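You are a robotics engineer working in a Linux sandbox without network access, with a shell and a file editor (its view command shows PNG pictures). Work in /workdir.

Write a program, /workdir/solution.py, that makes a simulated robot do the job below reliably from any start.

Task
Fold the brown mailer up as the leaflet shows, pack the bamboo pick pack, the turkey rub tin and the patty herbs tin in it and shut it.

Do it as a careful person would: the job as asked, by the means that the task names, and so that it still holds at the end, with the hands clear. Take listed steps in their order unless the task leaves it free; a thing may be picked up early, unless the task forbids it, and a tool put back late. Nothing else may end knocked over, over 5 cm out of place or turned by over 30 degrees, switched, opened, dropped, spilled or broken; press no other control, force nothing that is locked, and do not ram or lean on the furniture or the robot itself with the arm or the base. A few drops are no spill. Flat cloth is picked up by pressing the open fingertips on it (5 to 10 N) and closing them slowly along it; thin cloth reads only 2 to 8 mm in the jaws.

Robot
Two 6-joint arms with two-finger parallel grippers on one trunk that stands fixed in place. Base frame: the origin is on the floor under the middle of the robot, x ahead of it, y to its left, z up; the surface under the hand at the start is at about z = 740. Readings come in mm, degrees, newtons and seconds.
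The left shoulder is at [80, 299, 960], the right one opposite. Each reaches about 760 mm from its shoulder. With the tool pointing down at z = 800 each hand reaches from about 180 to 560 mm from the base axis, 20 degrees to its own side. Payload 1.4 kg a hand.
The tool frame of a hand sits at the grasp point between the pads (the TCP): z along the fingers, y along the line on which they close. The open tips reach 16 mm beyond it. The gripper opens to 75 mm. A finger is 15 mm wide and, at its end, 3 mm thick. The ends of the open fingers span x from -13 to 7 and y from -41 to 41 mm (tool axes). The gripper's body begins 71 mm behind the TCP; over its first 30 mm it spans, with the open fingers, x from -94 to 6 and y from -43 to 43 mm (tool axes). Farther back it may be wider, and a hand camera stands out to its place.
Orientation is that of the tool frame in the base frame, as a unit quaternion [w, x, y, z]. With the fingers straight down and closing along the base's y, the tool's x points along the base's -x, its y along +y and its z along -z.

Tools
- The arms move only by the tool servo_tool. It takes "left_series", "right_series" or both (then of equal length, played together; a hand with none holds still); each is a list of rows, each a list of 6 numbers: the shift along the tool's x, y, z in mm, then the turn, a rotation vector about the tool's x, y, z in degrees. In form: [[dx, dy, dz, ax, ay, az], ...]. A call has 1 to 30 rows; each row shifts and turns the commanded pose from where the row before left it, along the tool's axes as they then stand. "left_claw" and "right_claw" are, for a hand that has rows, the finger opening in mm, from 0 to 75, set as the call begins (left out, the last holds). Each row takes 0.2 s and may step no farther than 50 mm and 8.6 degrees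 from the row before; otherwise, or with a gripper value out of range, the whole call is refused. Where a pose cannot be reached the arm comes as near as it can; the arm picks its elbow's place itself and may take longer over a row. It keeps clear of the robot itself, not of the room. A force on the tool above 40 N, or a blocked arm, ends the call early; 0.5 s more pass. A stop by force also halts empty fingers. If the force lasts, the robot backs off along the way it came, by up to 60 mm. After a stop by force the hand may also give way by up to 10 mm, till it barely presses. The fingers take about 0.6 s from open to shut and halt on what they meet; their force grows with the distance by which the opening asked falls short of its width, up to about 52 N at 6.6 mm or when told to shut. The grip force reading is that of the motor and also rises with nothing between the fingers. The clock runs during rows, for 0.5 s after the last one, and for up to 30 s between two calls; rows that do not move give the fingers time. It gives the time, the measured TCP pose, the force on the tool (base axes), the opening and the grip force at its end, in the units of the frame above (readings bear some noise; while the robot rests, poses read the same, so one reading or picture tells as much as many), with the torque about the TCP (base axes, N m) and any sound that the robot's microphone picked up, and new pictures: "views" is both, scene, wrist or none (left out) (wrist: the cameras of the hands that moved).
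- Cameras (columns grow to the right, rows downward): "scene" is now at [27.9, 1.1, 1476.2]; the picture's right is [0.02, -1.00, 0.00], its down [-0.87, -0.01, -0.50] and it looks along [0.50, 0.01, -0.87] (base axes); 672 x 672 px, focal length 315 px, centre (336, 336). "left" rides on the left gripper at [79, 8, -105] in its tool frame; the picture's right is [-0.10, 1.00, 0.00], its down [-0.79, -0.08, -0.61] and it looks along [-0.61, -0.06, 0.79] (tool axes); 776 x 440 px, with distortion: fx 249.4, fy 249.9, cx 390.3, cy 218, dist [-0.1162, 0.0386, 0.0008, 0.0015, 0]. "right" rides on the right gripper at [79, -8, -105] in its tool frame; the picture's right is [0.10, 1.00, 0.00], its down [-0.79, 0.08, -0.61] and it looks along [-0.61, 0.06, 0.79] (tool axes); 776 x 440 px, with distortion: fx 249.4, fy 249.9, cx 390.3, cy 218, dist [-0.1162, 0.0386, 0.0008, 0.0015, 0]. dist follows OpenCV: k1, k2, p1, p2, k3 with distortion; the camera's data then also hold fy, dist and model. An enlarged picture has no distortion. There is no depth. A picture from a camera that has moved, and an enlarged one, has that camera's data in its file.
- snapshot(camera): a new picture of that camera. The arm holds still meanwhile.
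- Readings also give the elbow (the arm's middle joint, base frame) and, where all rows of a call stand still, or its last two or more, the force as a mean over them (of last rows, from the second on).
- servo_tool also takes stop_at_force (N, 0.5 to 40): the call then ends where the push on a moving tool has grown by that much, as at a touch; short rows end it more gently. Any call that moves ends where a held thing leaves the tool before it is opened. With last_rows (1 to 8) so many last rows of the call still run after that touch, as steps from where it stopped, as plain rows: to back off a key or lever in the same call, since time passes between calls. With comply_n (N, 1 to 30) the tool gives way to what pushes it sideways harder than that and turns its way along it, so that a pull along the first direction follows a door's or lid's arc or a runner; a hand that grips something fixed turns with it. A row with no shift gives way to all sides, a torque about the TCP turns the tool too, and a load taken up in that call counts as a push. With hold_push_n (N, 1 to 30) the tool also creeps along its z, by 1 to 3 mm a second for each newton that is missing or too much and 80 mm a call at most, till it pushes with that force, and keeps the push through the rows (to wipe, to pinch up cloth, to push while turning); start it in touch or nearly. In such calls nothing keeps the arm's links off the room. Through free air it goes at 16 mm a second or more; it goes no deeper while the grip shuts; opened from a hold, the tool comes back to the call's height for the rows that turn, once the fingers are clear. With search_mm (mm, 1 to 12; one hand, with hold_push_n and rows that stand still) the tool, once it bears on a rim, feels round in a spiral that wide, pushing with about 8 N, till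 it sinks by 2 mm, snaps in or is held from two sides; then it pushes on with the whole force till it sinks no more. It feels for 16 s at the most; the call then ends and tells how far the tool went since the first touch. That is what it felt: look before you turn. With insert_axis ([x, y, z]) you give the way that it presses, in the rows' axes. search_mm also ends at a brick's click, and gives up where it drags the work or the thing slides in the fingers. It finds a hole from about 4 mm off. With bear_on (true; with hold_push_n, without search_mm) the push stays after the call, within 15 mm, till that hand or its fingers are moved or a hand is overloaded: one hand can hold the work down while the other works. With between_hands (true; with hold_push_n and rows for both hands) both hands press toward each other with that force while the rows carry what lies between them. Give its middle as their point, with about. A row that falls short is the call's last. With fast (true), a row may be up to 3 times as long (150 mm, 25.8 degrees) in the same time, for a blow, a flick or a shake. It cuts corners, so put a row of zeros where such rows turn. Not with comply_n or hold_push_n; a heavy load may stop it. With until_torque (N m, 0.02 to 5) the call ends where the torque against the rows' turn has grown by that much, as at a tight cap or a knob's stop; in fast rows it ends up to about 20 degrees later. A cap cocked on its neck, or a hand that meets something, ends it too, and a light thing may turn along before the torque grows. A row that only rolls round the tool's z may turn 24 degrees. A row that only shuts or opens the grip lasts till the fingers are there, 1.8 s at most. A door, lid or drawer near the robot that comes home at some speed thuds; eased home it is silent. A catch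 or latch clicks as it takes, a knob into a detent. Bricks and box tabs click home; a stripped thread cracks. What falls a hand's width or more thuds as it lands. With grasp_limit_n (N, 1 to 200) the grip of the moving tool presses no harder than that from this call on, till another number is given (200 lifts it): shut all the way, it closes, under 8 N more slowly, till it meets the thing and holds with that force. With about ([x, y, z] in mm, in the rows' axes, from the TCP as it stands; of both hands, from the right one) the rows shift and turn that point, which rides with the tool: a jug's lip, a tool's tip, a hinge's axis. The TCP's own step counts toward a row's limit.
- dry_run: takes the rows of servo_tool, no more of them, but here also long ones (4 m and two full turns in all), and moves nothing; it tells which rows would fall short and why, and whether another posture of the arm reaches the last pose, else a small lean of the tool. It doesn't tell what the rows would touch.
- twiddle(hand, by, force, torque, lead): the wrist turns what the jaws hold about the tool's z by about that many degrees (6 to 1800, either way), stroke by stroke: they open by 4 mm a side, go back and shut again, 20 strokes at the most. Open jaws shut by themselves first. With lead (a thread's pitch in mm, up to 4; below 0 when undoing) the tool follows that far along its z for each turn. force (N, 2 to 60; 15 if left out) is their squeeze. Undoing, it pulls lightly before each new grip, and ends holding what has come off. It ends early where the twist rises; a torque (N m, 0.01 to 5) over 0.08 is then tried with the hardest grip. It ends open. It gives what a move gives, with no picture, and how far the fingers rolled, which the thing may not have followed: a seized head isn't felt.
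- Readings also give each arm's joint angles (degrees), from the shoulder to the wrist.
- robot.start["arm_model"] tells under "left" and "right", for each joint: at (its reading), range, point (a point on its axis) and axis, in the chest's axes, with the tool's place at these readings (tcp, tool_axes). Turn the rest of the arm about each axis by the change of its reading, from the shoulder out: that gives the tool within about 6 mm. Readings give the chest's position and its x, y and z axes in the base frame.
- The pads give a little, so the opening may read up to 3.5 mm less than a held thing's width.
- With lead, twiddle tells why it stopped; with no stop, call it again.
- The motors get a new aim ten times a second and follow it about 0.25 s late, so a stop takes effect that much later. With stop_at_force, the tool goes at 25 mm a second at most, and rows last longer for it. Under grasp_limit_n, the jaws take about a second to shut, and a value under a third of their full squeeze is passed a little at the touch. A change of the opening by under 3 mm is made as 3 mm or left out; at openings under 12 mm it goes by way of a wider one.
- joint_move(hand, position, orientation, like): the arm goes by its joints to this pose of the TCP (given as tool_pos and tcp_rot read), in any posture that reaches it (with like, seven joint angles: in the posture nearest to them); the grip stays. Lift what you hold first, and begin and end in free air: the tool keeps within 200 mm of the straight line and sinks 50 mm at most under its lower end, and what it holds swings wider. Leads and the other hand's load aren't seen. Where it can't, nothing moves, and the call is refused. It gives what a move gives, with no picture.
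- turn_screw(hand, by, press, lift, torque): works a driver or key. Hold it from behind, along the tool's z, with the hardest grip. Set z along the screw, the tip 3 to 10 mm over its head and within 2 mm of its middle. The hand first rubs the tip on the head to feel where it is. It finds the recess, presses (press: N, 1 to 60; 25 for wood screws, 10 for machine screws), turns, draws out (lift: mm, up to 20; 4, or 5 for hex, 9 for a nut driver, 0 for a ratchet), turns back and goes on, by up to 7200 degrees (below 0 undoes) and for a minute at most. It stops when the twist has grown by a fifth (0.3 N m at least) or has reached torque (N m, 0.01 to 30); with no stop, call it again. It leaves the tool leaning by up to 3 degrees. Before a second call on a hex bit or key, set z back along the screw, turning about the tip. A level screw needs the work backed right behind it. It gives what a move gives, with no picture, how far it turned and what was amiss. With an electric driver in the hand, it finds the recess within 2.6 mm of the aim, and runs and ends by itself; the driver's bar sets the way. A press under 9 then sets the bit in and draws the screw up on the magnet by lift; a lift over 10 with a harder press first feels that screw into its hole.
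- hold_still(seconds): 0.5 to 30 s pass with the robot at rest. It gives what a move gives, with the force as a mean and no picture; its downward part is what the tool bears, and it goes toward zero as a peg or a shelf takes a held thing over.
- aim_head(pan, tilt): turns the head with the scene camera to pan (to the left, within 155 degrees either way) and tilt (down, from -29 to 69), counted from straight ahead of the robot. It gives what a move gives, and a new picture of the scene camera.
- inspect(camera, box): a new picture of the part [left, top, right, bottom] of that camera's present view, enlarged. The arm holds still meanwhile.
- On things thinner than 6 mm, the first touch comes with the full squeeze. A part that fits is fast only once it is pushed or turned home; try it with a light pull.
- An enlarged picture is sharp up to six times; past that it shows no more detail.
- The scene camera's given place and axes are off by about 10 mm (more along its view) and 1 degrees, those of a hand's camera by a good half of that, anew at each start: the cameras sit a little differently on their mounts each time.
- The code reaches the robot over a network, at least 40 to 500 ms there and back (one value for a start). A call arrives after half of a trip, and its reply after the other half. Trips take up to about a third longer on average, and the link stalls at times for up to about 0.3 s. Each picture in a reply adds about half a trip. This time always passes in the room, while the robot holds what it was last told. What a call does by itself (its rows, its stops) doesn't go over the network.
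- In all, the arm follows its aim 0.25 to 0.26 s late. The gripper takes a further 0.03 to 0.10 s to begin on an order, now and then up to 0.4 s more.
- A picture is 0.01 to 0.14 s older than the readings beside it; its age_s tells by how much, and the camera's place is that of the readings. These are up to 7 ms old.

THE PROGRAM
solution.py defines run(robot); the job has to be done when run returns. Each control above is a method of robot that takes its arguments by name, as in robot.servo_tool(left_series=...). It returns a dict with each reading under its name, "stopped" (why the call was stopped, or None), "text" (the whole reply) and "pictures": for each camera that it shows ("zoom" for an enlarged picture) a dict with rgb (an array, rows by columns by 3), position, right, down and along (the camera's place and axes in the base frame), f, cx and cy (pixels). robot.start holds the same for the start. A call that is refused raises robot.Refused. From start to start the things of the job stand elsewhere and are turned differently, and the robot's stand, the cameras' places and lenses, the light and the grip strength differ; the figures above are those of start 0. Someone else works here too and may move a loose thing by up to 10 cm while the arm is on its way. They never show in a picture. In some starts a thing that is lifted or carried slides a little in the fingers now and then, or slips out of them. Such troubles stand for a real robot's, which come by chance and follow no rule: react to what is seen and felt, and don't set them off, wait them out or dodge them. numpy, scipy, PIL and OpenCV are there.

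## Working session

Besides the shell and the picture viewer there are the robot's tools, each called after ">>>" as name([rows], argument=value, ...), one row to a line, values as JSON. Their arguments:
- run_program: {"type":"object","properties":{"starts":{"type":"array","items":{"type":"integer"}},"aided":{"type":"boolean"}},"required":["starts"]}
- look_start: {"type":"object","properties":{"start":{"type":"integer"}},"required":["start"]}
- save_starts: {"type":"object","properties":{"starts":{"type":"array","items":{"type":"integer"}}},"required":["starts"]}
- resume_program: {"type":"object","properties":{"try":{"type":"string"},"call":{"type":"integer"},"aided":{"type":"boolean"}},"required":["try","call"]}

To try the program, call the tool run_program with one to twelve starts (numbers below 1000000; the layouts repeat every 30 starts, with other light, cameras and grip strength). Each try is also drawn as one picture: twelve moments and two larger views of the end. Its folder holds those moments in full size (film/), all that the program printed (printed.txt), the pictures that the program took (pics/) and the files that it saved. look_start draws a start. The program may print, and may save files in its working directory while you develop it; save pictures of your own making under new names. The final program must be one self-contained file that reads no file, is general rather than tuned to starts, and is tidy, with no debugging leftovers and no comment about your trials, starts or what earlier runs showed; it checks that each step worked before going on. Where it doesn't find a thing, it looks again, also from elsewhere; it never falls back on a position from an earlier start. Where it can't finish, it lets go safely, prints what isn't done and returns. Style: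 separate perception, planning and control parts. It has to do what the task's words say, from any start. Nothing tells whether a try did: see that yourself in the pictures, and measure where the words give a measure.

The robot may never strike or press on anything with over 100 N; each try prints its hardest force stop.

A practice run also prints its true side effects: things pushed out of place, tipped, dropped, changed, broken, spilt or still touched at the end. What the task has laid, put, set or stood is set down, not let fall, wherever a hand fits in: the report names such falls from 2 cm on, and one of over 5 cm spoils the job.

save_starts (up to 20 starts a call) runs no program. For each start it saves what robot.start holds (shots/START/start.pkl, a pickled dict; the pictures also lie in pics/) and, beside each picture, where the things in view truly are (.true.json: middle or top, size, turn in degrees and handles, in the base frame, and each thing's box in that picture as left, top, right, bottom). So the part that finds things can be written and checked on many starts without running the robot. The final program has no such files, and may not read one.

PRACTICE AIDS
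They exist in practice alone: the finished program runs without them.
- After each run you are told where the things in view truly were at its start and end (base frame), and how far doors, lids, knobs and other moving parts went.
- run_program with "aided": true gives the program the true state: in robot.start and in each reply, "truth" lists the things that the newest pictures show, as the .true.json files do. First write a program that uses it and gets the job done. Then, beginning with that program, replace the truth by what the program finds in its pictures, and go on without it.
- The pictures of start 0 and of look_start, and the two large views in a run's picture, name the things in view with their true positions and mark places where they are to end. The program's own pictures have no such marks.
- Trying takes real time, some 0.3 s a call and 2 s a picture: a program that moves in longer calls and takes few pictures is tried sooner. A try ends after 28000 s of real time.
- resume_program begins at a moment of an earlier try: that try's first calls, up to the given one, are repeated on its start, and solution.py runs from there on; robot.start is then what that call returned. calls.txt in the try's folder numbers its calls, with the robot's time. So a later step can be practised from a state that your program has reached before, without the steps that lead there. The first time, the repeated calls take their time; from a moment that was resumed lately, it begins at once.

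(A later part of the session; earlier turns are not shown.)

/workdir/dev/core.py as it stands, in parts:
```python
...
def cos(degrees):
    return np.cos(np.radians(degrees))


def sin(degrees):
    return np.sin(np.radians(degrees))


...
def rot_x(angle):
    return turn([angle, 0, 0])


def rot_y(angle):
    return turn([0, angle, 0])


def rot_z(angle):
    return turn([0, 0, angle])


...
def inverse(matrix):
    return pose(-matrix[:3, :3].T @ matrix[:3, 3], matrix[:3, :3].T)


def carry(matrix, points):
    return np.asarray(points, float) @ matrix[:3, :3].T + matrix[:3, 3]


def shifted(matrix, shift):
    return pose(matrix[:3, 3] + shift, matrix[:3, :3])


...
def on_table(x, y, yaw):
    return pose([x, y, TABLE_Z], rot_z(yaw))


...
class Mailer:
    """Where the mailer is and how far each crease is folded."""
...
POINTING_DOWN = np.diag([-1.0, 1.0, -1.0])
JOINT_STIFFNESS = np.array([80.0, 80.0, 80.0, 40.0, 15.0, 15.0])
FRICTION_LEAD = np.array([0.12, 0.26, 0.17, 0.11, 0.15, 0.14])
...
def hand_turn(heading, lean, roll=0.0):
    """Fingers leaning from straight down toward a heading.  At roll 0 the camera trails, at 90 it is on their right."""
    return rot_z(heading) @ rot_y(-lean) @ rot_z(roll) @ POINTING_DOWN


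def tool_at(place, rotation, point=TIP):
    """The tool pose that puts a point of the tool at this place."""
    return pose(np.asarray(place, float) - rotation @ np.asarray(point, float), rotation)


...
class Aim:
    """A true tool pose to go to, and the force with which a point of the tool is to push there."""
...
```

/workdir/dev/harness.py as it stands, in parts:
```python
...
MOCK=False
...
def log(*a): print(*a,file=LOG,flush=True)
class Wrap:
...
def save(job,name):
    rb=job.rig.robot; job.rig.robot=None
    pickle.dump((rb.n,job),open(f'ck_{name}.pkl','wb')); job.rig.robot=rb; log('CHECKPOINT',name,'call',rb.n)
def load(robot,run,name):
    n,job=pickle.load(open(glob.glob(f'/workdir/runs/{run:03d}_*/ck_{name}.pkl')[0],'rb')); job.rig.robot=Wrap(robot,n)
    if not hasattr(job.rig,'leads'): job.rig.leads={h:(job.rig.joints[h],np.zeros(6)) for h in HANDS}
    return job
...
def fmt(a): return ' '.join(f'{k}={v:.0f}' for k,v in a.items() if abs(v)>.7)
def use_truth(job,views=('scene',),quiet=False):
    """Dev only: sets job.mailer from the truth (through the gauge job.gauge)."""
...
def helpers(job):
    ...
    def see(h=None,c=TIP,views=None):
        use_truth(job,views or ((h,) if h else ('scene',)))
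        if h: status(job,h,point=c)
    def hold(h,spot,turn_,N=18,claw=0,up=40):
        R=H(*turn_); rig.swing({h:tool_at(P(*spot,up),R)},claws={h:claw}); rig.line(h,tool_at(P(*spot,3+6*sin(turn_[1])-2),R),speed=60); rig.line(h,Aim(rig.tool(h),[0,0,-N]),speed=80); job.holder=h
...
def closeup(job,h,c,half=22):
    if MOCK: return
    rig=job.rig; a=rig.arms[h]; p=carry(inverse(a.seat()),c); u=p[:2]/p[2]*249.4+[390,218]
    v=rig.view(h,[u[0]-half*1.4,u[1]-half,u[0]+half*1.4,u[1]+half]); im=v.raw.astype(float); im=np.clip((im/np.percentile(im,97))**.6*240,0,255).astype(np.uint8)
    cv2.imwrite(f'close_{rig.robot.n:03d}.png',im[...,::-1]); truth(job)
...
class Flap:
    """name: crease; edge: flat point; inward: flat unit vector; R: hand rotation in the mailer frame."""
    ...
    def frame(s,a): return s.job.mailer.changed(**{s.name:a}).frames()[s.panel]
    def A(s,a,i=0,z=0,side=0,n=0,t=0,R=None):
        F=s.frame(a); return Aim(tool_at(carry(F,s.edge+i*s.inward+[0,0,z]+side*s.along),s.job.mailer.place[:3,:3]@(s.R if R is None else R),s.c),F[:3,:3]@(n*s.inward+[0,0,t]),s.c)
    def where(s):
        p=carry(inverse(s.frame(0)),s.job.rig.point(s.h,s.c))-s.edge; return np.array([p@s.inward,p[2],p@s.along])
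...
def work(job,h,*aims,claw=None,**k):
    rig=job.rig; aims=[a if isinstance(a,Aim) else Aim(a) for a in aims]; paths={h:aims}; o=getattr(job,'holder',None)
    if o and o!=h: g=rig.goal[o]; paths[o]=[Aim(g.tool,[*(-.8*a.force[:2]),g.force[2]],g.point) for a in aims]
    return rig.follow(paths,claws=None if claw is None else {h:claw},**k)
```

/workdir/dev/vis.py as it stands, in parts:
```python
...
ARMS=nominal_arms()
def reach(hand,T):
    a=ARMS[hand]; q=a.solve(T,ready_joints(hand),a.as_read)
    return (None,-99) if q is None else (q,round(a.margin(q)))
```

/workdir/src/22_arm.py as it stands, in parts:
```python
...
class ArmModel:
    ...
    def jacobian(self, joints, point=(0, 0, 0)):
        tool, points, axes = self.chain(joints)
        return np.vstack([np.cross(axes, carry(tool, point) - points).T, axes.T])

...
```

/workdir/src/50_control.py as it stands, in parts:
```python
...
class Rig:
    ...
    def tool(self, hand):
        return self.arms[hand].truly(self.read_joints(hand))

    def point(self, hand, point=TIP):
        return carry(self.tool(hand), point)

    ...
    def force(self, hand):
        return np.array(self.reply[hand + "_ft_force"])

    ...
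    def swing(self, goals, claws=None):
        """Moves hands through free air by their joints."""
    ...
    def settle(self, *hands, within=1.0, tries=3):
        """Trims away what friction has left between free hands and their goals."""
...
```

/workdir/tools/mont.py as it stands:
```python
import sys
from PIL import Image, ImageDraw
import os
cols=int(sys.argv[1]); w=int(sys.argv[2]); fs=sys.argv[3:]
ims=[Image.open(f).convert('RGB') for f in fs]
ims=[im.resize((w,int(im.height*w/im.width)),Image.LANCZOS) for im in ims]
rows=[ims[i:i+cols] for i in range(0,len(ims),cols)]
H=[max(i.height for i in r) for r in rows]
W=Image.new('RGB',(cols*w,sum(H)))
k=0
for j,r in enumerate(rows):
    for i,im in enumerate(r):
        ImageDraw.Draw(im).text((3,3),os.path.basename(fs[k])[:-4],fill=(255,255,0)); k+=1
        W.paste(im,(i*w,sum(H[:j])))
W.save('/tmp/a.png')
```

View /tmp/a.png

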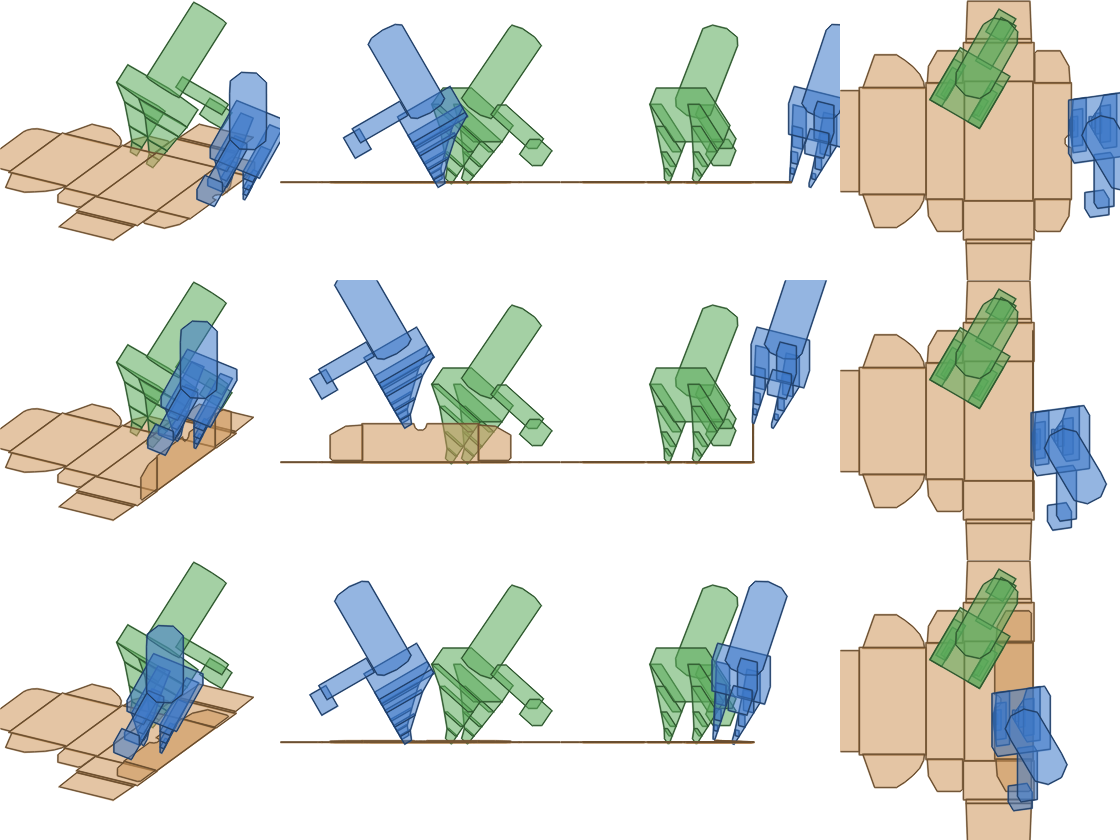

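>>> resume_program(try="016_start14", call=86, aided=true)

```text
start 14: the program ran to its end; ended at 156 s after 10 calls; force stops 0; side effects: kit is still touched; kit back is still touched; picture: runs/026_start14/film.png
truly, at the start (base frame, mm): brown mailer middle [439.0, 76.0, 741.0], turned -91.0 degrees; bamboo pick pack middle [556.0, -266.0, 749.0], turned -41.0 degrees; brown mailer inside top [443.0, 76.0, 743.0], turned -91.0 degrees; turkey rub tin middle [604.0, 272.0, 750.0], turned 77.0 degrees; patty herbs tin middle [692.0, 356.0, 750.0], turned 65.0 degrees; brown mailer right front ear middle [350.0, -42.0, 741.0], turned to -0.0 degrees (shut 90.0, open 0.0); brown mailer left inner wall middle [444.0, 275.0, 741.0], turned to 0.0 degrees (shut 90.0, open 0.0); brown mailer left front ear middle [356.0, 198.0, 741.0], turned to -0.0 degrees (shut 90.0, open 0.0); brown mailer left wall top middle [443.0, 241.0, 741.0], turned to 0.0 degrees (shut 90.0, open 0.0); brown mailer right inner wall middle [434.0, -123.0, 741.0], turned to 0.0 degrees (shut 90.0, open 0.0); brown mailer right wall top middle [435.0, -89.0, 741.0], turned to 0.0 degrees (shut 90.0, open 0.0); brown mailer left outer wall middle [443.0, 206.0, 741.0], turned to -0.0 degrees (shut 90.0, open 0.0); brown mailer right outer wall middle [436.0, -54.0, 741.0], turned to -0.0 degrees (shut 90.0, open 0.0); brown mailer front wall middle [352.0, 78.0, 741.0], turned to -0.0 degrees (shut 90.0, open 0.0); brown mailer left back ear middle [529.0, 194.0, 741.0], turned to 0.0 degrees (shut 90.0, open 0.0); brown mailer right back ear middle [523.0, -46.0, 741.0], turned to 0.0 degrees (shut 90.0, open 0.0)
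truly, at the end (base frame, mm): brown mailer middle [439.0, 8.0, 742.0], turned -86.0 degrees; bamboo pick pack middle [556.0, -266.0, 749.0], turned -41.0 degrees; brown mailer inside top [443.0, 8.0, 743.0], turned -86.0 degrees; turkey rub tin middle [604.0, 272.0, 750.0], turned 77.0 degrees; patty herbs tin middle [692.0, 356.0, 750.0], turned 65.0 degrees; brown mailer front wall middle [352.0, 2.0, 741.0], turned to -0.0 degrees (shut 90.0, open 0.0); brown mailer right back ear middle [533.0, -106.0, 742.0], turned to 0.0 degrees (shut 90.0, open 0.0); brown mailer back wall middle [527.0, 14.0, 741.0], turned to -0.0 degrees (shut 90.0, open 0.0); brown mailer right outer wall middle [448.0, -122.0, 742.0], turned to 0.0 degrees (shut 90.0, open 0.0); brown mailer right wall top middle [450.0, -156.0, 742.0], turned to 0.0 degrees (shut 90.0, open 0.0); brown mailer right front ear middle [360.0, -117.0, 742.0], turned to 0.0 degrees (shut 90.0, open 0.0); brown mailer right lid wing middle [621.0, -90.0, 742.0], turned to 0.0 degrees (shut 90.0, open 0.0); brown mailer left front ear middle [345.0, 122.0, 742.0], turned to 0.0 degrees (shut 90.0, open 0.0); brown mailer lid middle [613.0, 20.0, 742.0], turned to 0.0 degrees (shut 90.0, open 0.0); brown mailer right inner wall middle [452.0, -191.0, 742.0], turned to 0.0 degrees (shut 90.0, open 0.0); brown mailer left outer wall middle [431.0, 138.0, 742.0], turned to 0.0 degrees (shut 90.0, open 0.0)
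truly, parts that move: brown mailer right front ear turns from 90 (shut) to 0 (open) degrees: -0 at the start, -0 to -0 on the way, 0 at the end; brown mailer left inner wall turns from 90 (shut) to 0 (open) degrees: 0 at the start, 0 to 0 on the way, 0 at the end; brown mailer left front ear turns from 90 (shut) to 0 (open) degrees: -0 at the start, -0 to -0 on the way, 0 at the end; brown mailer left wall top turns from 90 (shut) to 0 (open) degrees: 0 at the start, 0 to 0 on the way, 0 at the end; brown mailer right inner wall turns from 90 (shut) to 0 (open) degrees: 0 at the start, 0 to 0 on the way, 0 at the end; brown mailer right wall top turns from 90 (shut) to 0 (open) degrees: 0 at the start, 0 to 0 on the way, 0 at the end; brown mailer left outer wall turns from 90 (shut) to 0 (open) degrees: -0 at the start, -0 to -0 on the way, 0 at the end; brown mailer right outer wall turns from 90 (shut) to 0 (open) degrees: -0 at the start, -0 to -0 on the way, 0 at the end
```

```bash
cd /workdir; cat runs/026_start14/log.txt; ls runs/026_start14/pics; tail -12 runs/026_start14/calls.txt | cut -c1-200
```

```text
   T 90 [424.8   2.4] -86.7 z 741.0 tilt 0 
  engaged [ 2.3 -4.3  5.8]
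  a=22 short=18.4 t=0.0 side=6.8 [-1.7 -0.1 -1. ]
   T 96 [425.4   2.4] -86.7 z 742.0 tilt 0 
EXC ['solution.py:9', 'harness.py:121'] Trouble('SLIP')
112_zoom.json
112_zoom.png
116_zoom.json
116_zoom.png
123_zoom.json
123_zoom.png
85 139.6 s servo_tool
86 139.7 s inspect
87 143.3 s servo_tool
88 144.6 s servo_tool
89 146.2 s servo_tool
90 146.3 s inspect
91 150.1 s servo_tool
92 151.2 s servo_tool
93 152.6 s servo_tool
94 154.1 s servo_tool
95 155.4 s servo_tool
96 155.5 s inspect
```

```bash
cd /workdir; python3 tools/mont.py 2 550 runs/026_start14/pics/116_zoom.png runs/026_start14/pics/123_zoom.png; ls runs/026_start14 runs/026_start14/film
```

```text
runs/026_start14:
calls.txt
film
film.png
log.txt
pics
printed.txt
solution.py

runs/026_start14/film:
00_140s.png
01_140s.png
02_140s.png
03_150s.png
04_150s.png
05_150s.png
06_150s.png
07_150s.png
08_150s.png
09_156s.png
10_156s.png
11_156s.png
```

View /tmp/a.png

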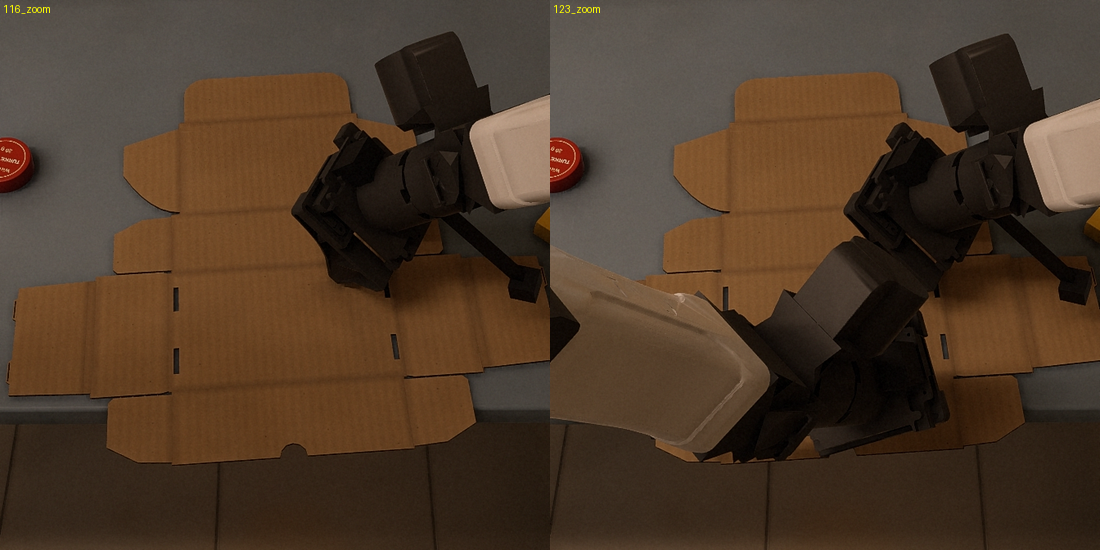

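```bash
cd /workdir; cat > solution.py <<'EOF'
import sys; sys.path.insert(0,'/workdir/dev')
from harness import *
@quiet
def run(robot):
    job=load(robot,16,'centred'); rig,P,H,see,hold,lift=helpers(job)
    hold('right',(60,62),(150,38,0),22,claw=50); see()
    save(job,'held')
    for lean,n,z0 in ((16,7,-3),(16,11,-3),(16,7,-10)):
        R=rot_y(-30)@hand_turn(90,lean,-90); h='left'
        f=Flap(job,'left','front',(25,-119.4),(0,1),R); A=f.A
        log('TRY',lean,n,z0)
        (rig.swing({h:A(0,-12,30).tool},claws={h:30})); work(job,h,A(0,-12,6),speed=60); rig.settle(h,within=2)
        work(job,h,A(0,-10,z0),A(0,3,z0),speed=30); log('  touch',f.where()); closeup(job,h,f.c)
        side=f.where()[2]; work(job,h,A(0,3,z0,side,n,0),speed=40); w0=f.where(); log('  engaged',w0); closeup(job,h,f.c)
        for k in range(1,11):
            a=A(0,w0[0],z0+5*k,f.where()[2],n,0); work(job,h,a,speed=40); w=f.where(); log('  ',k,w,job.mailer.place[:3,:3].T@rig.force(h))
            if k in(2,4,7): closeup(job,h,f.c)
            if w[0]-w0[0]>16 and not MOCK: break
        use_truth(job,(h,)); work(job,h,rig.tool(h)); work(job,h,shifted(rig.tool(h),[-30,0,15])); use_truth(job,(h,))
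        if job.mailer.angles['front']>4: break
EOF
python3 tools/mock.py
```

```text
mock ok 67 s
```

>>> resume_program(try="016_start14", call=86, aided=true)

```text
start 14: the program ran to its end; ended at 183 s after 46 calls; force stops 0; side effects: kit is still touched; kit back is still touched; picture: runs/027_start14/film.png
truly, at the start (base frame, mm): brown mailer middle [439.0, 76.0, 741.0], turned -91.0 degrees; bamboo pick pack middle [556.0, -266.0, 749.0], turned -41.0 degrees; brown mailer inside top [443.0, 76.0, 743.0], turned -91.0 degrees; turkey rub tin middle [604.0, 272.0, 750.0], turned 77.0 degrees; patty herbs tin middle [692.0, 356.0, 750.0], turned 65.0 degrees; brown mailer right front ear middle [350.0, -42.0, 741.0], turned to -0.0 degrees (shut 90.0, open 0.0); brown mailer left inner wall middle [444.0, 275.0, 741.0], turned to 0.0 degrees (shut 90.0, open 0.0); brown mailer left front ear middle [356.0, 198.0, 741.0], turned to -0.0 degrees (shut 90.0, open 0.0); brown mailer left wall top middle [443.0, 241.0, 741.0], turned to 0.0 degrees (shut 90.0, open 0.0); brown mailer right inner wall middle [434.0, -123.0, 741.0], turned to 0.0 degrees (shut 90.0, open 0.0); brown mailer right wall top middle [435.0, -89.0, 741.0], turned to 0.0 degrees (shut 90.0, open 0.0); brown mailer left outer wall middle [443.0, 206.0, 741.0], turned to -0.0 degrees (shut 90.0, open 0.0); brown mailer right outer wall middle [436.0, -54.0, 741.0], turned to -0.0 degrees (shut 90.0, open 0.0); brown mailer front wall middle [352.0, 78.0, 741.0], turned to -0.0 degrees (shut 90.0, open 0.0); brown mailer left back ear middle [529.0, 194.0, 741.0], turned to 0.0 degrees (shut 90.0, open 0.0); brown mailer right back ear middle [523.0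, -46.0, 741.0], turned to 0.0 degrees (shut 90.0, open 0.0)
truly, at the end (base frame, mm): brown mailer middle [442.0, 10.0, 742.0], turned -87.0 degrees; bamboo pick pack middle [556.0, -266.0, 749.0], turned -41.0 degrees; brown mailer inside top [446.0, 11.0, 743.0], turned -87.0 degrees; turkey rub tin middle [604.0, 272.0, 750.0], turned 77.0 degrees; patty herbs tin middle [692.0, 356.0, 750.0], turned 65.0 degrees; brown mailer front wall middle [354.0, 6.0, 742.0], turned to 0.7 degrees (shut 90.0, open 0.0); brown mailer right back ear middle [534.0, -105.0, 742.0], turned to 0.0 degrees (shut 90.0, open 0.0); brown mailer back wall middle [530.0, 15.0, 741.0], turned to -0.0 degrees (shut 90.0, open 0.0); brown mailer right outer wall middle [448.0, -120.0, 742.0], turned to 0.0 degrees (shut 90.0, open 0.0); brown mailer right wall top middle [450.0, -154.0, 742.0], turned to 0.0 degrees (shut 90.0, open 0.0); brown mailer right front ear middle [361.0, -114.0, 742.0], turned to 0.1 degrees (shut 90.0, open 0.0); brown mailer right lid wing middle [622.0, -91.0, 742.0], turned to 0.0 degrees (shut 90.0, open 0.0); brown mailer left front ear middle [350.0, 126.0, 742.0], turned to 0.0 degrees (shut 90.0, open 0.0); brown mailer lid middle [616.0, 19.0, 741.0], turned to 0.0 degrees (shut 90.0, open 0.0); brown mailer right inner wall middle [452.0, -189.0, 742.0], turned to 0.0 degrees (shut 90.0, open 0.0); brown mailer left outer wall middle [436.0, 140.0, 742.0], turned to 0.0 degrees (shut 90.0, open 0.0)
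truly, parts that move: brown mailer right front ear turns from 90 (shut) to 0 (open) degrees: -0 at the start, -0 to 0.1 on the way, 0.1 at the end; brown mailer left inner wall turns from 90 (shut) to 0 (open) degrees: 0 at the start, 0 to 0 on the way, 0 at the end; brown mailer left front ear turns from 90 (shut) to 0 (open) degrees: -0 at the start, -0 to -0 on the way, 0 at the end; brown mailer left wall top turns from 90 (shut) to 0 (open) degrees: 0 at the start, 0 to 0 on the way, 0 at the end; brown mailer right inner wall turns from 90 (shut) to 0 (open) degrees: 0 at the start, 0 to 0 on the way, 0 at the end; brown mailer right wall top turns from 90 (shut) to 0 (open) degrees: 0 at the start, 0 to 0 on the way, 0 at the end; brown mailer left outer wall turns from 90 (shut) to 0 (open) degrees: -0 at the start, -0 to -0 on the way, 0 at the end; brown mailer right outer wall turns from 90 (shut) to 0 (open) degrees: -0 at the start, -0 to -0 on the way, 0 at the end
```

```bash
cd /workdir; cat runs/027_start14/log.txt; python3 tools/mont.py 4 300 runs/027_start14/close_*.png
```

```text
   T 90 [424.8   2.4] -86.7 z 741.0 tilt 0 
CHECKPOINT held call 90
TRY 16 7 -3
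  touch [-0.1 -4.2  0.2]
   T 94 box [439.0, 8.0, 742.0] -86 tilt 0 
  engaged [ 3.2 -3.7  2.6]
   T 96 box [439.0, 8.0, 741.0] -86 tilt 0 
   1 [3.8 0.1 9.8] [ 1.3 -4.8 -1.9]
   2 [27.1 15.7 16.2] [ 0.7  0.3 -1.9]
   T 99 box [439.0, 8.0, 741.0] -86 tilt 0 
   T 100 [425.6   2.6] -86.8 z 741.0 tilt 0 
   T 103 [425.6   2.6] -86.8 z 741.0 tilt 0 
TRY 16 11 -3
  touch [-0.3 -4.  -0.7]
   T 107 box [439.0, 8.0, 741.0] -86 tilt 0 
  engaged [ 5.6 -3.5  7. ]
   T 109 box [441.0, 10.0, 741.0] -87 tilt 0 
   1 [ 5.8 -1.6 19.9] [ 1.1 -5.8  0. ]
   2 [50.5 27.9 22.5] [ 1.9 -0.  -0.6]
   T 112 box [441.0, 10.0, 741.0] -87 tilt 0 
   T 113 [427.6   4.3] -87.4 z 741.0 tilt 0 
   T 116 [427.6   4.3] -87.4 z 742.0 tilt 0 
TRY 16 7 -10
  touch [-0.1 -5.2 -2.8]
   T 120 box [441.0, 10.0, 742.0] -87 tilt 0 
  engaged [ 2.9 -4.1 -0.9]
   T 122 box [441.0, 10.0, 741.0] -87 tilt 0 
   1 [ 3.  -3.6 -0.7] [ 1.5 -4.7 -1.2]
   2 [ 2.9  0.7 -0.9] [ 2.2 -4.  -2.3]
   T 125 box [442.0, 10.0, 742.0] -87 tilt 0 fw=4 
   3 [2.9 4.8 1.1] [ 2.2 -2.1 -3. ]
   4 [24.2 15.8  9.8] [-0.  -0.6 -0.6]
   T 128 box [442.0, 10.0, 741.0] -87 tilt 0 fw=1 
   T 129 [428.2   4.7] -87.7 z 741.0 tilt 0 
   T 132 [428.2   4.7] -87.7 z 742.0 tilt 0 
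```

View /tmp/a.png

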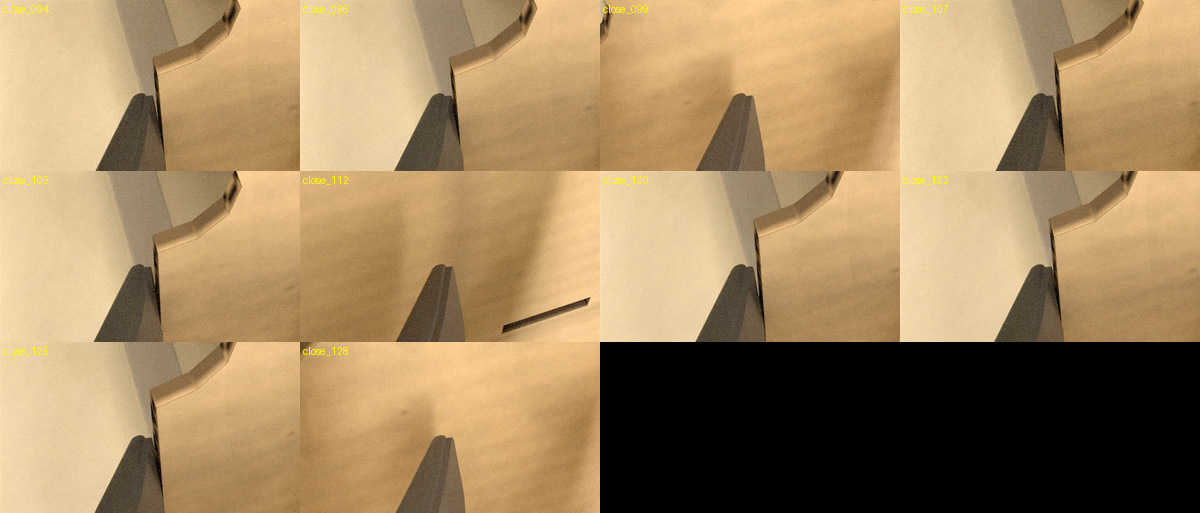

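```bash
cd /workdir; cat > solution.py <<'EOF'
import sys; sys.path.insert(0,'/workdir/dev')
from harness import *
@quiet
def run(robot):
    job=load(robot,27,'held'); rig,P,H,see,hold,lift=helpers(job); h='left'; M=job.mailer.place[:3,:3]
    def sweep(tag,aimf,d=22):
        out=[]
        for s in (1,-1,1,-1):
            work(job,h,aimf(s*d),speed=40); out.append((carry(inverse(job.mailer.place),rig.point(h,aimf(0).point)),M.T@rig.force(h)))
        log(tag,*[f'{p}{F}' for p,F in out]); work(job,h,aimf(0),speed=60)
    # pad face on the overhanging edge
    R=rot_y(-30)@hand_turn(90,16,-90); f=Flap(job,'left','front',(-45,-119.4),(0,1),R,w=60); A=f.A
    rig.swing({h:A(0,-12,30).tool},claws={h:60}); work(job,h,A(0,-12,-8),speed=60); rig.settle(h,within=2)
    sweep('free',lambda s:A(0,-12,-8,s))
    for n in (4,8):
        work(job,h,A(0,0,-8),speed=30); work(job,h,A(0,1+.3*n,-8,0,n),speed=40); sweep(f'pad n={n}',lambda s:A(0,1+.3*n,-8,s,n),15+3*n); closeup(job,h,f.c)
    work(job,h,A(0,-12,-8),A(0,-12,30)); use_truth(job)
    # tip corner on top of the card
    B=lambda s,N:Aim(tool_at(P(-70+s,-20,3-.3*N),M@R,f.c),[0,0,-N],f.c)
    work(job,h,shifted(B(0,0).tool,[0,0,25]),B(0,0),speed=80)
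    for N in (4,8):
        work(job,h,B(0,N),speed=40); sweep(f'top N={N}',lambda s:B(s,N),15+3*N)
    work(job,h,shifted(B(0,0).tool,[0,0,25])); use_truth(job)
EOF
python3 tools/mock.py
```

```text
mock ok 67 s
```

>>> resume_program(try="027_start14", call=90, aided=true)

```text
start 14: the program ran to its end; ended at 213 s after 40 calls; force stops 0; side effects: kit is still touched; kit back is still touched; picture: runs/028_start14/film.png
truly, at the start (base frame, mm): brown mailer middle [439.0, 76.0, 741.0], turned -91.0 degrees; bamboo pick pack middle [556.0, -266.0, 749.0], turned -41.0 degrees; brown mailer inside top [443.0, 76.0, 743.0], turned -91.0 degrees; turkey rub tin middle [604.0, 272.0, 750.0], turned 77.0 degrees; patty herbs tin middle [692.0, 356.0, 750.0], turned 65.0 degrees; brown mailer right front ear middle [350.0, -42.0, 741.0], turned to -0.0 degrees (shut 90.0, open 0.0); brown mailer left inner wall middle [444.0, 275.0, 741.0], turned to 0.0 degrees (shut 90.0, open 0.0); brown mailer left front ear middle [356.0, 198.0, 741.0], turned to -0.0 degrees (shut 90.0, open 0.0); brown mailer left wall top middle [443.0, 241.0, 741.0], turned to 0.0 degrees (shut 90.0, open 0.0); brown mailer right inner wall middle [434.0, -123.0, 741.0], turned to 0.0 degrees (shut 90.0, open 0.0); brown mailer right wall top middle [435.0, -89.0, 741.0], turned to 0.0 degrees (shut 90.0, open 0.0); brown mailer left outer wall middle [443.0, 206.0, 741.0], turned to -0.0 degrees (shut 90.0, open 0.0); brown mailer right outer wall middle [436.0, -54.0, 741.0], turned to -0.0 degrees (shut 90.0, open 0.0); brown mailer front wall middle [352.0, 78.0, 741.0], turned to -0.0 degrees (shut 90.0, open 0.0); brown mailer left back ear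 middle [529.0, 194.0, 741.0], turned to 0.0 degrees (shut 90.0, open 0.0); brown mailer right back ear middle [523.0, -46.0, 741.0], turned to 0.0 degrees (shut 90.0, open 0.0)
truly, at the end (base frame, mm): brown mailer middle [453.0, 19.0, 741.0], turned -94.0 degrees; bamboo pick pack middle [556.0, -266.0, 749.0], turned -41.0 degrees; brown mailer inside top [457.0, 19.0, 743.0], turned -94.0 degrees; turkey rub tin middle [604.0, 272.0, 750.0], turned 77.0 degrees; patty herbs tin middle [692.0, 356.0, 750.0], turned 65.0 degrees; brown mailer right back ear middle [532.0, -106.0, 742.0], turned to 0.1 degrees (shut 90.0, open 0.0); brown mailer left outer wall middle [461.0, 149.0, 742.0], turned to 0.1 degrees (shut 90.0, open 0.0); brown mailer back wall middle [541.0, 13.0, 741.0], turned to -0.0 degrees (shut 90.0, open 0.0); brown mailer right outer wall middle [445.0, -111.0, 742.0], turned to 0.0 degrees (shut 90.0, open 0.0); brown mailer left wall top middle [463.0, 183.0, 742.0], turned to 0.0 degrees (shut 90.0, open 0.0); brown mailer left back ear middle [547.0, 133.0, 742.0], turned to 0.0 degrees (shut 90.0, open 0.0); brown mailer left front ear middle [374.0, 144.0, 742.0], turned to 0.0 degrees (shut 90.0, open 0.0); brown mailer right wall top middle [442.0, -146.0, 742.0], turned to 0.0 degrees (shut 90.0, open 0.0); brown mailer left inner wall middle [466.0, 218.0, 742.0], turned to -0.0 degrees (shut 90.0, open 0.0); brown mailer right lid wing middle [620.0, -102.0, 742.0], turned to 0.0 degrees (shut 90.0, open 0.0); brown mailer front wall middle [365.0, 25.0, 742.0], turned to -0.0 degrees (shut 90.0, open 0.0)
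truly, parts that move: brown mailer right front ear turns from 90 (shut) to 0 (open) degrees: -0 at the start, -0 to -0 on the way, 0 at the end; brown mailer left inner wall turns from 90 (shut) to 0 (open) degrees: 0 at the start, 0 to 0 on the way, -0 at the end; brown mailer left front ear turns from 90 (shut) to 0 (open) degrees: -0 at the start, -0 to -0 on the way, 0 at the end; brown mailer left wall top turns from 90 (shut) to 0 (open) degrees: 0 at the start, 0 to 0 on the way, 0 at the end; brown mailer right inner wall turns from 90 (shut) to 0 (open) degrees: 0 at the start, 0 to 0 on the way, 0 at the end; brown mailer right wall top turns from 90 (shut) to 0 (open) degrees: 0 at the start, 0 to 0 on the way, 0 at the end; brown mailer left outer wall turns from 90 (shut) to 0 (open) degrees: -0 at the start, -0 to 0.1 on the way, 0.1 at the end; brown mailer right outer wall turns from 90 (shut) to 0 (open) degrees: -0 at the start, -0 to -0 on the way, 0 at the end
```

```bash
cd /workdir; cat runs/028_start14/log.txt
```

```text
free [ -67.5 -131.3   -7.7][ 0.7  0.3 -0.7] [ -23.  -131.4   -7.6][-0.5 -1.2  0.6] [ -68.5 -132.4   -7.9][ 0.5 -0.  -0.9] [ -22.7 -132.1   -7.4][-0.6 -0.2  0.4]
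pad n=4 [ -70.5 -114.2   -4.2][ 1.6 -0.6 -2. ] [ -40.  -115.5  -11.8][-2.6 -2.5  1.6] [ -69.6 -111.7   -4.2][-0.  -0.1 -0.8] [ -32.2 -113.    -9.7][-2.3 -2.2 -1.2]
   T 105 box [444.0, 12.0, 742.0] -89 tilt 0 fw=3 
pad n=8 [ -88.7 -106.    -3. ][-0.6 -3.8 -2.6] [ -40.  -108.3  -12.2][-3.4 -3.3  1.4] [-85.7 -95.3   1.3][ 1.  -1.1 -0.4] [-27.5 -94.8  -1.3][-6.3 -3.9  5. ]
   T 113 box [453.0, 19.0, 741.0] -94 tilt 0 fw=1 
   T 115 [439.1  13.2] -94.2 z 741.0 tilt 0 
top N=4 [-63.8 -21.2   2.2][-4.7 -1.1  7.5] [-81.7 -19.1   2.9][2.5 1.7 2.3] [-67.5 -18.    2.1][-7.4 -3.7  9.8] [-83.4 -17.2   3.2][ 2.5 -0.1  1.8]
top N=8 [-75.9 -19.1   1. ][-11.3  -4.2  18.1] [-90.6 -18.6   2.1][2.8 0.1 4. ] [-82.4 -19.6   0.6][-11.3  -3.3  19.5] [-91.  -18.3   1.9][4.2 0.6 4.6]
   T 130 [439.3  13.2] -94.2 z 741.0 tilt 0 
```

```bash
cd /workdir; cat > /tmp/k.py <<'EOF'
import sys; sys.path.insert(0,'/workdir/dev')
from vis import *
np.set_printoptions(precision=2,suppress=True,linewidth=200)
m=Mailer(on_table(425,2,-87)); M=m.place[:3,:3]
def info(tag,h,p,R,c):
    T=tool_at(carry(m.place,p),M@R,c); q,mg=reach(h,T); a=ARMS[h]; J=a.jacobian(q,c); Jp=M.T@J[:3]
    C=Jp@np.diag(1/JOINT_STIFFNESS)@Jp.T/1000; K=np.linalg.inv(C)
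    print(tag,'q',q,'\nC',C.round(2).tolist(),'\nK',K.round(2).tolist(),'eig',np.linalg.eigvalsh(C))
    F=K@Jp@np.diag(np.radians(FRICTION_LEAD)); print(' friction force per joint\n',F,' rss',np.sqrt((F**2).sum(1)))
info('front',"left",(25,-119.4,0),rot_y(-30)@hand_turn(90,16,-90),(6,-15,17))
info('front2',"left",(-60,-119.4,0),hand_turn(90,16,-90),(6,-15,17))
info('wing',"left",(-141.8,184,0),rot_y(-14)@rot_x(27)@rot_z(90)@POINTING_DOWN,(6,15,17))
info('side',"left",(-230,0,0),rot_y(-14)@rot_z(90)@POINTING_DOWN,(6,15,17))
info('fear',"left",(-148,-82,0),rot_y(-14)@rot_z(90)@POINTING_DOWN,(6,15,17))
EOF
python3 /tmp/k.py
```

```text
front q [ 53.75  31.89 124.81 -10.31  88.12 -28.36] 
C [[4.57, -0.0, 2.55], [-0.0, 4.52, 1.74], [2.55, 1.74, 2.96]] 
K [[0.58, 0.25, -0.64], [0.25, 0.39, -0.44], [-0.64, -0.44, 1.15]] eig [0.57 4.54 6.94]
 friction force per joint
 [[ 0.1   0.52 -0.33 -0.16 -0.06  0.01]
 [-0.16  0.37 -0.22 -0.11  0.09 -0.03]
 [ 0.01 -1.26  0.17  0.14  0.01  0.01]]  rss [0.65 0.48 1.28]
front2 q [ 54.78  35.92 113.46  21.91 103.49 -33.25] 
C [[4.61, 0.31, 1.04], [0.31, 3.64, 1.49], [1.04, 1.49, 1.84]] 
K [[0.26, 0.06, -0.19], [0.06, 0.42, -0.37], [-0.19, -0.37, 0.95]] eig [0.85 3.84 5.41]
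 friction force per joint
 [[ 0.09  0.03 -0.22 -0.12 -0.07  0.01]
 [-0.2   0.27 -0.17 -0.14  0.09 -0.04]
 [ 0.11 -1.02 -0.    0.2   0.05  0.  ]]  rss [0.28 0.41 1.04]
wing q [13.29 59.86 68.32 21.96 85.45 20.88] 
C [[5.99, -0.9, 1.15], [-0.9, 4.04, 3.17], [1.15, 3.17, 5.06]] 
K [[0.22, 0.18, -0.16], [0.18, 0.63, -0.43], [-0.16, -0.43, 0.51]] eig [0.93 6.34 7.82]
 friction force per joint
 [[ 0.19  0.16 -0.09 -0.09 -0.07  0.02]
 [-0.03  0.41 -0.28 -0.24  0.04 -0.  ]
 [-0.02 -0.78  0.01  0.14 -0.02  0.  ]]  rss [0.29 0.56 0.79]
side q [ 5.12 43.56 98.37 36.05 76.15  8.36] 
C [[3.87, -0.13, 0.68], [-0.13, 4.42, 1.36], [0.68, 1.36, 1.87]] 
K [[0.28, 0.05, -0.14], [0.05, 0.3, -0.24], [-0.14, -0.24, 0.76]] eig [1.11 4.02 5.03]
 friction force per joint
 [[ 0.2   0.12 -0.05 -0.06 -0.12  0.03]
 [-0.02  0.06 -0.26 -0.17  0.02 -0.01]
 [-0.06 -0.91 -0.04  0.19 -0.02  0.01]]  rss [0.27 0.32 0.93]
fear q [ 20.67  33.7  117.06  23.51  77.21  24.31] 
C [[3.51, 0.29, 1.12], [0.29, 4.65, 1.06], [1.12, 1.06, 1.51]] 
K [[0.38, 0.05, -0.32], [0.05, 0.26, -0.22], [-0.32, -0.22, 1.06]] eig [0.81 3.63 5.23]
 friction force per joint
 [[ 0.2   0.22 -0.12 -0.11 -0.11  0.03]
 [-0.07  0.03 -0.24 -0.14  0.06 -0.01]
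 [-0.1  -1.07 -0.02  0.22 -0.04  0.  ]]  rss [0.36 0.3  1.1 ]
```

```bash
cd /workdir
cat > solution.py <<'EOF'
import sys; sys.path.insert(0,'/workdir/dev')
from harness import *
@quiet
def run(robot):
    job=load(robot,27,'held'); rig,P,H,see,hold,lift=helpers(job); h='left'; M=job.mailer.place[:3,:3]
    R=rot_y(-25)@hand_turn(90,25,-90); f=Flap(job,'left','front',(-15-20,-119.4),(0,1),R,w=50); A,B=f.A,f.B
    def note(tag):
        use_truth(job,(h,),True); a=job.mailer.angles['front']; I=inverse(job.mailer.place); p=carry(I,rig.point(h,f.c)); F=-I[:3,:3]@rig.force(h)
        e=carry(I@f.frame(a),f.edge) if a<65 else p; r=e-[0,-56.4,1.5]
        log(f'{tag} a={a:.1f} tau={(r[2]*F[1]-r[1]*F[2])/1000:.2f}',F,p,job.mailer.place[:2,3],fmt({k:v for k,v in job.mailer.angles.items() if k!='front'}))
    def Bz(a,t=0):
        phi=max(0,90-f.ramp-a); return A(a,10*cos(phi),-1-10*sin(phi),0,t*.3*sin(phi),t)
    rig.swing({h:A(0,-14,30).tool},claws={h:50}); work(job,h,A(0,-14,-10),Bz(0),speed=60); note('in')
    for a in (5,10,15,20,25,30,20,10,30,45,60): work(job,h,Bz(a,t=min(a/8,3)),speed=50); note(f'to {a}')
    f.R=R; 
    for a in (45,30,60,75,90): work(job,h,Bz(a,t=3),speed=50); note(f'to {a}')
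    f.R=rot_y(-25)@hand_turn(90,10,-90)
    for a in (105,120,135,150,165,178): work(job,h,Bz(a,t=4),speed=50); note(f'to {a}')
    work(job,h,Bz(178,t=9),speed=50); note('press')
    for a,t in ((165,4),(150,3),(135,2),(120,1.5),(105,1),(90,0),(70,0)): work(job,h,Bz(a,t=t),speed=50); note(f'to {a}')
    work(job,h,shifted(rig.tool(h),[-10,0,40])); note('free')
    save(job,'front')
EOF
python3 tools/mock.py
```

```text
mock ok 39 s
```

>>> resume_program(try="027_start14", call=90, aided=true)

```text
start 14: the program ran to its end; ended at 192 s after 65 calls; force stops 0; side effects: kit is still touched; kit back is still touched; picture: runs/029_start14/film.png
truly, at the start (base frame, mm): brown mailer middle [439.0, 76.0, 741.0], turned -91.0 degrees; bamboo pick pack middle [556.0, -266.0, 749.0], turned -41.0 degrees; brown mailer inside top [443.0, 76.0, 743.0], turned -91.0 degrees; turkey rub tin middle [604.0, 272.0, 750.0], turned 77.0 degrees; patty herbs tin middle [692.0, 356.0, 750.0], turned 65.0 degrees; brown mailer right front ear middle [350.0, -42.0, 741.0], turned to -0.0 degrees (shut 90.0, open 0.0); brown mailer left inner wall middle [444.0, 275.0, 741.0], turned to 0.0 degrees (shut 90.0, open 0.0); brown mailer left front ear middle [356.0, 198.0, 741.0], turned to -0.0 degrees (shut 90.0, open 0.0); brown mailer left wall top middle [443.0, 241.0, 741.0], turned to 0.0 degrees (shut 90.0, open 0.0); brown mailer right inner wall middle [434.0, -123.0, 741.0], turned to 0.0 degrees (shut 90.0, open 0.0); brown mailer right wall top middle [435.0, -89.0, 741.0], turned to 0.0 degrees (shut 90.0, open 0.0); brown mailer left outer wall middle [443.0, 206.0, 741.0], turned to -0.0 degrees (shut 90.0, open 0.0); brown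 mailer right outer wall middle [436.0, -54.0, 741.0], turned to -0.0 degrees (shut 90.0, open 0.0); brown mailer front wall middle [352.0, 78.0, 741.0], turned to -0.0 degrees (shut 90.0, open 0.0); brown mailer left back ear middle [529.0, 194.0, 741.0], turned to 0.0 degrees (shut 90.0, open 0.0); brown mailer right back ear middle [523.0, -46.0, 741.0], turned to 0.0 degrees (shut 90.0, open 0.0)
truly, at the end (base frame, mm): brown mailer middle [439.0, 8.0, 742.0], turned -86.0 degrees; bamboo pick pack middle [556.0, -266.0, 749.0], turned -41.0 degrees; brown mailer inside top [443.0, 8.0, 743.0], turned -86.0 degrees; turkey rub tin middle [604.0, 272.0, 750.0], turned 77.0 degrees; patty herbs tin middle [692.0, 356.0, 750.0], turned 65.0 degrees; brown mailer right back ear middle [534.0, -106.0, 742.0], turned to 0.0 degrees (shut 90.0, open 0.0); brown mailer back wall middle [527.0, 14.0, 741.0], turned to -0.0 degrees (shut 90.0, open 0.0); brown mailer right outer wall middle [448.0, -122.0, 741.0], turned to 0.0 degrees (shut 90.0, open 0.0); brown mailer right wall top middle [450.0, -156.0, 742.0], turned to 0.0 degrees (shut 90.0, open 0.0); brown mailer front wall middle [352.0, 2.0, 742.0], turned to 1.0 degrees (shut 90.0, open 0.0); brown mailer right lid wing middle [621.0, -90.0, 742.0], turned to 0.0 degrees (shut 90.0, open 0.0); brown mailer left front ear middle [345.0, 122.0, 742.0], turned to 0.0 degrees (shut 90.0, open 0.0); brown mailer lid middle [613.0, 20.0, 741.0], turned to 0.0 degrees (shut 90.0, open 0.0); brown mailer right inner wall middle [453.0, -191.0, 742.0], turned to 0.0 degrees (shut 90.0, open 0.0); brown mailer right front ear middle [361.0, -117.0, 742.0], turned to 0.0 degrees (shut 90.0, open 0.0); brown mailer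 left outer wall middle [430.0, 138.0, 742.0], turned to -0.0 degrees (shut 90.0, open 0.0)
truly, parts that move: brown mailer right front ear turns from 90 (shut) to 0 (open) degrees: -0 at the start, -0 to -0 on the way, 0 at the end; brown mailer left inner wall turns from 90 (shut) to 0 (open) degrees: 0 at the start, 0 to 0 on the way, 0 at the end; brown mailer left front ear turns from 90 (shut) to 0 (open) degrees: -0 at the start, -0 to -0 on the way, 0 at the end; brown mailer left wall top turns from 90 (shut) to 0 (open) degrees: 0 at the start, 0 to 0 on the way, 0 at the end; brown mailer right inner wall turns from 90 (shut) to 0 (open) degrees: 0 at the start, 0 to 0 on the way, 0 at the end; brown mailer right wall top turns from 90 (shut) to 0 (open) degrees: 0 at the start, 0 to 0 on the way, 0 at the end; brown mailer left outer wall turns from 90 (shut) to 0 (open) degrees: -0 at the start, -0 to -0 on the way, -0 at the end; brown mailer right outer wall turns from 90 (shut) to 0 (open) degrees: -0 at the start, -0 to -0 on the way, 0 at the end
```

```bash
cd /workdir; cat runs/029_start14/log.txt | head -12; ls runs/029_start14/pics | head -8; cd runs/029_start14/pics; python3 /workdir/tools/mont.py 2 500 $(ls *.png | sed -n '2,5p')
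```

```text
in a=-0.0 tau=0.04 [-0.1  1.7  0.7] [ -35.7 -117.8   -9.8] [424.8   2.4] 
to 5 a=2.4 tau=-0.00 [-1.3  0.8 -0.1] [ -36.8 -117.6   -5.5] [424.8   2.4] 
to 10 a=5.0 tau=0.11 [-0.3  0.8  1.7] [ -37.2 -118.1   -1.3] [424.8   2.4] 
to 15 a=4.1 tau=0.05 [1.2 3.2 0.6] [ -38.7 -117.9    5.7] [424.8   2.4] 
to 20 a=1.0 tau=0.04 [-1.  -0.3  0.7] [ -32.2 -103.2   21.7] [424.8   2.4] 
to 25 a=1.0 tau=0.05 [-0.4  0.2  0.8] [-29.7 -97.8  27.4] [424.8   2.4] 
to 30 a=1.0 tau=-0.01 [-0.1  0.7 -0.2] [-29.5 -94.5  32.2] [424.8   2.4] 
to 20 a=1.0 tau=-0.12 [-0.5 -0.5 -1.9] [ -30.2 -101.9   20.6] [424.8   2.4] 
to 10 a=1.0 tau=0.04 [-0.6  0.   0.7] [ -32.1 -109.9    5.8] [424.8   2.4] 
to 30 a=1.0 tau=0.10 [0.3 1.  1.5] [-29.9 -95.4  32.6] [425.    2.4] 
to 45 a=1.0 tau=0.11 [0.2 1.8 1.7] [-31.5 -84.5  46.1] [425.    2.4] 
to 60 a=1.0 tau=0.15 [-0.1 -0.4  2.4] [-33.2 -71.6  55.5] [425.    2.4] 
116_zoom.json
116_zoom.png
120_left.json
120_left.png
122_left.json
122_left.png
124_left.json
124_left.png
```

View /tmp/a.png

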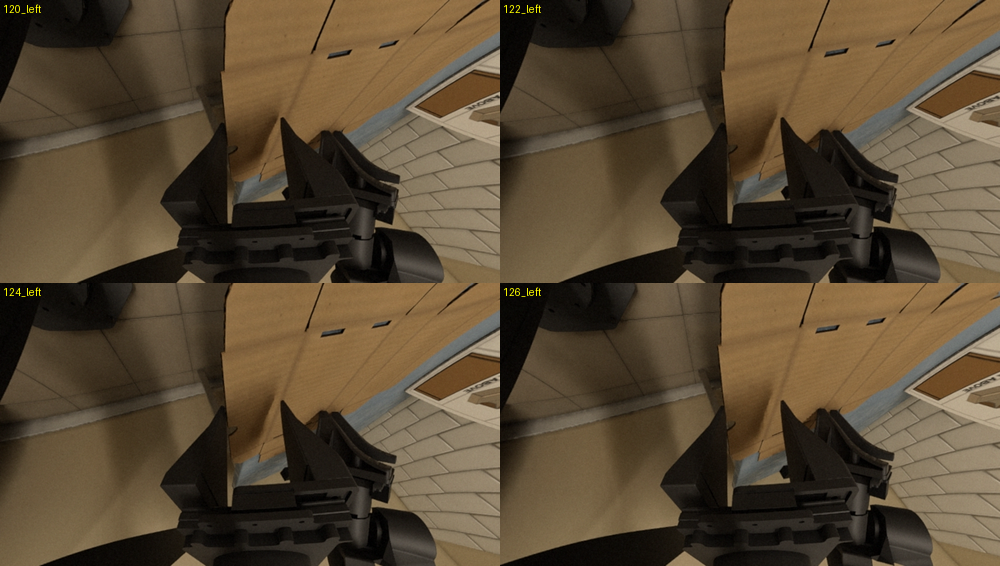

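```bash
cd /workdir; python3 - <<'EOF'
s=open('solution.py').read()
s=s.replace("return A(a,10*cos(phi),-1-10*sin(phi),0,t*.3*sin(phi),t)","return A(a,13*cos(phi),-1-13*sin(phi),0,t*np.tan(np.radians(max(phi-15,0))),t)")
s=s.replace("hand_turn(90,25,-90)","hand_turn(90,35,-90)").replace("t=min(a/8,3)","t=min(1.5+a/8,4)")
s=s.replace("work(job,h,Bz(a,t=min(1.5+a/8,4)),speed=50); note(f'to {a}')","work(job,h,Bz(a,t=min(1.5+a/8,4)),speed=50); note(f'to {a}')\n    if job.mailer.angles['front']<30 and not MOCK: return")
s=s.replace("    f.R=R; \n","    f.R=rot_y(-25)@hand_turn(90,25,-90); f.ramp=25\n")
open('solution.py','w').write(s)
EOF
python3 tools/mock.py
```

```text
mock ok 40 s
```

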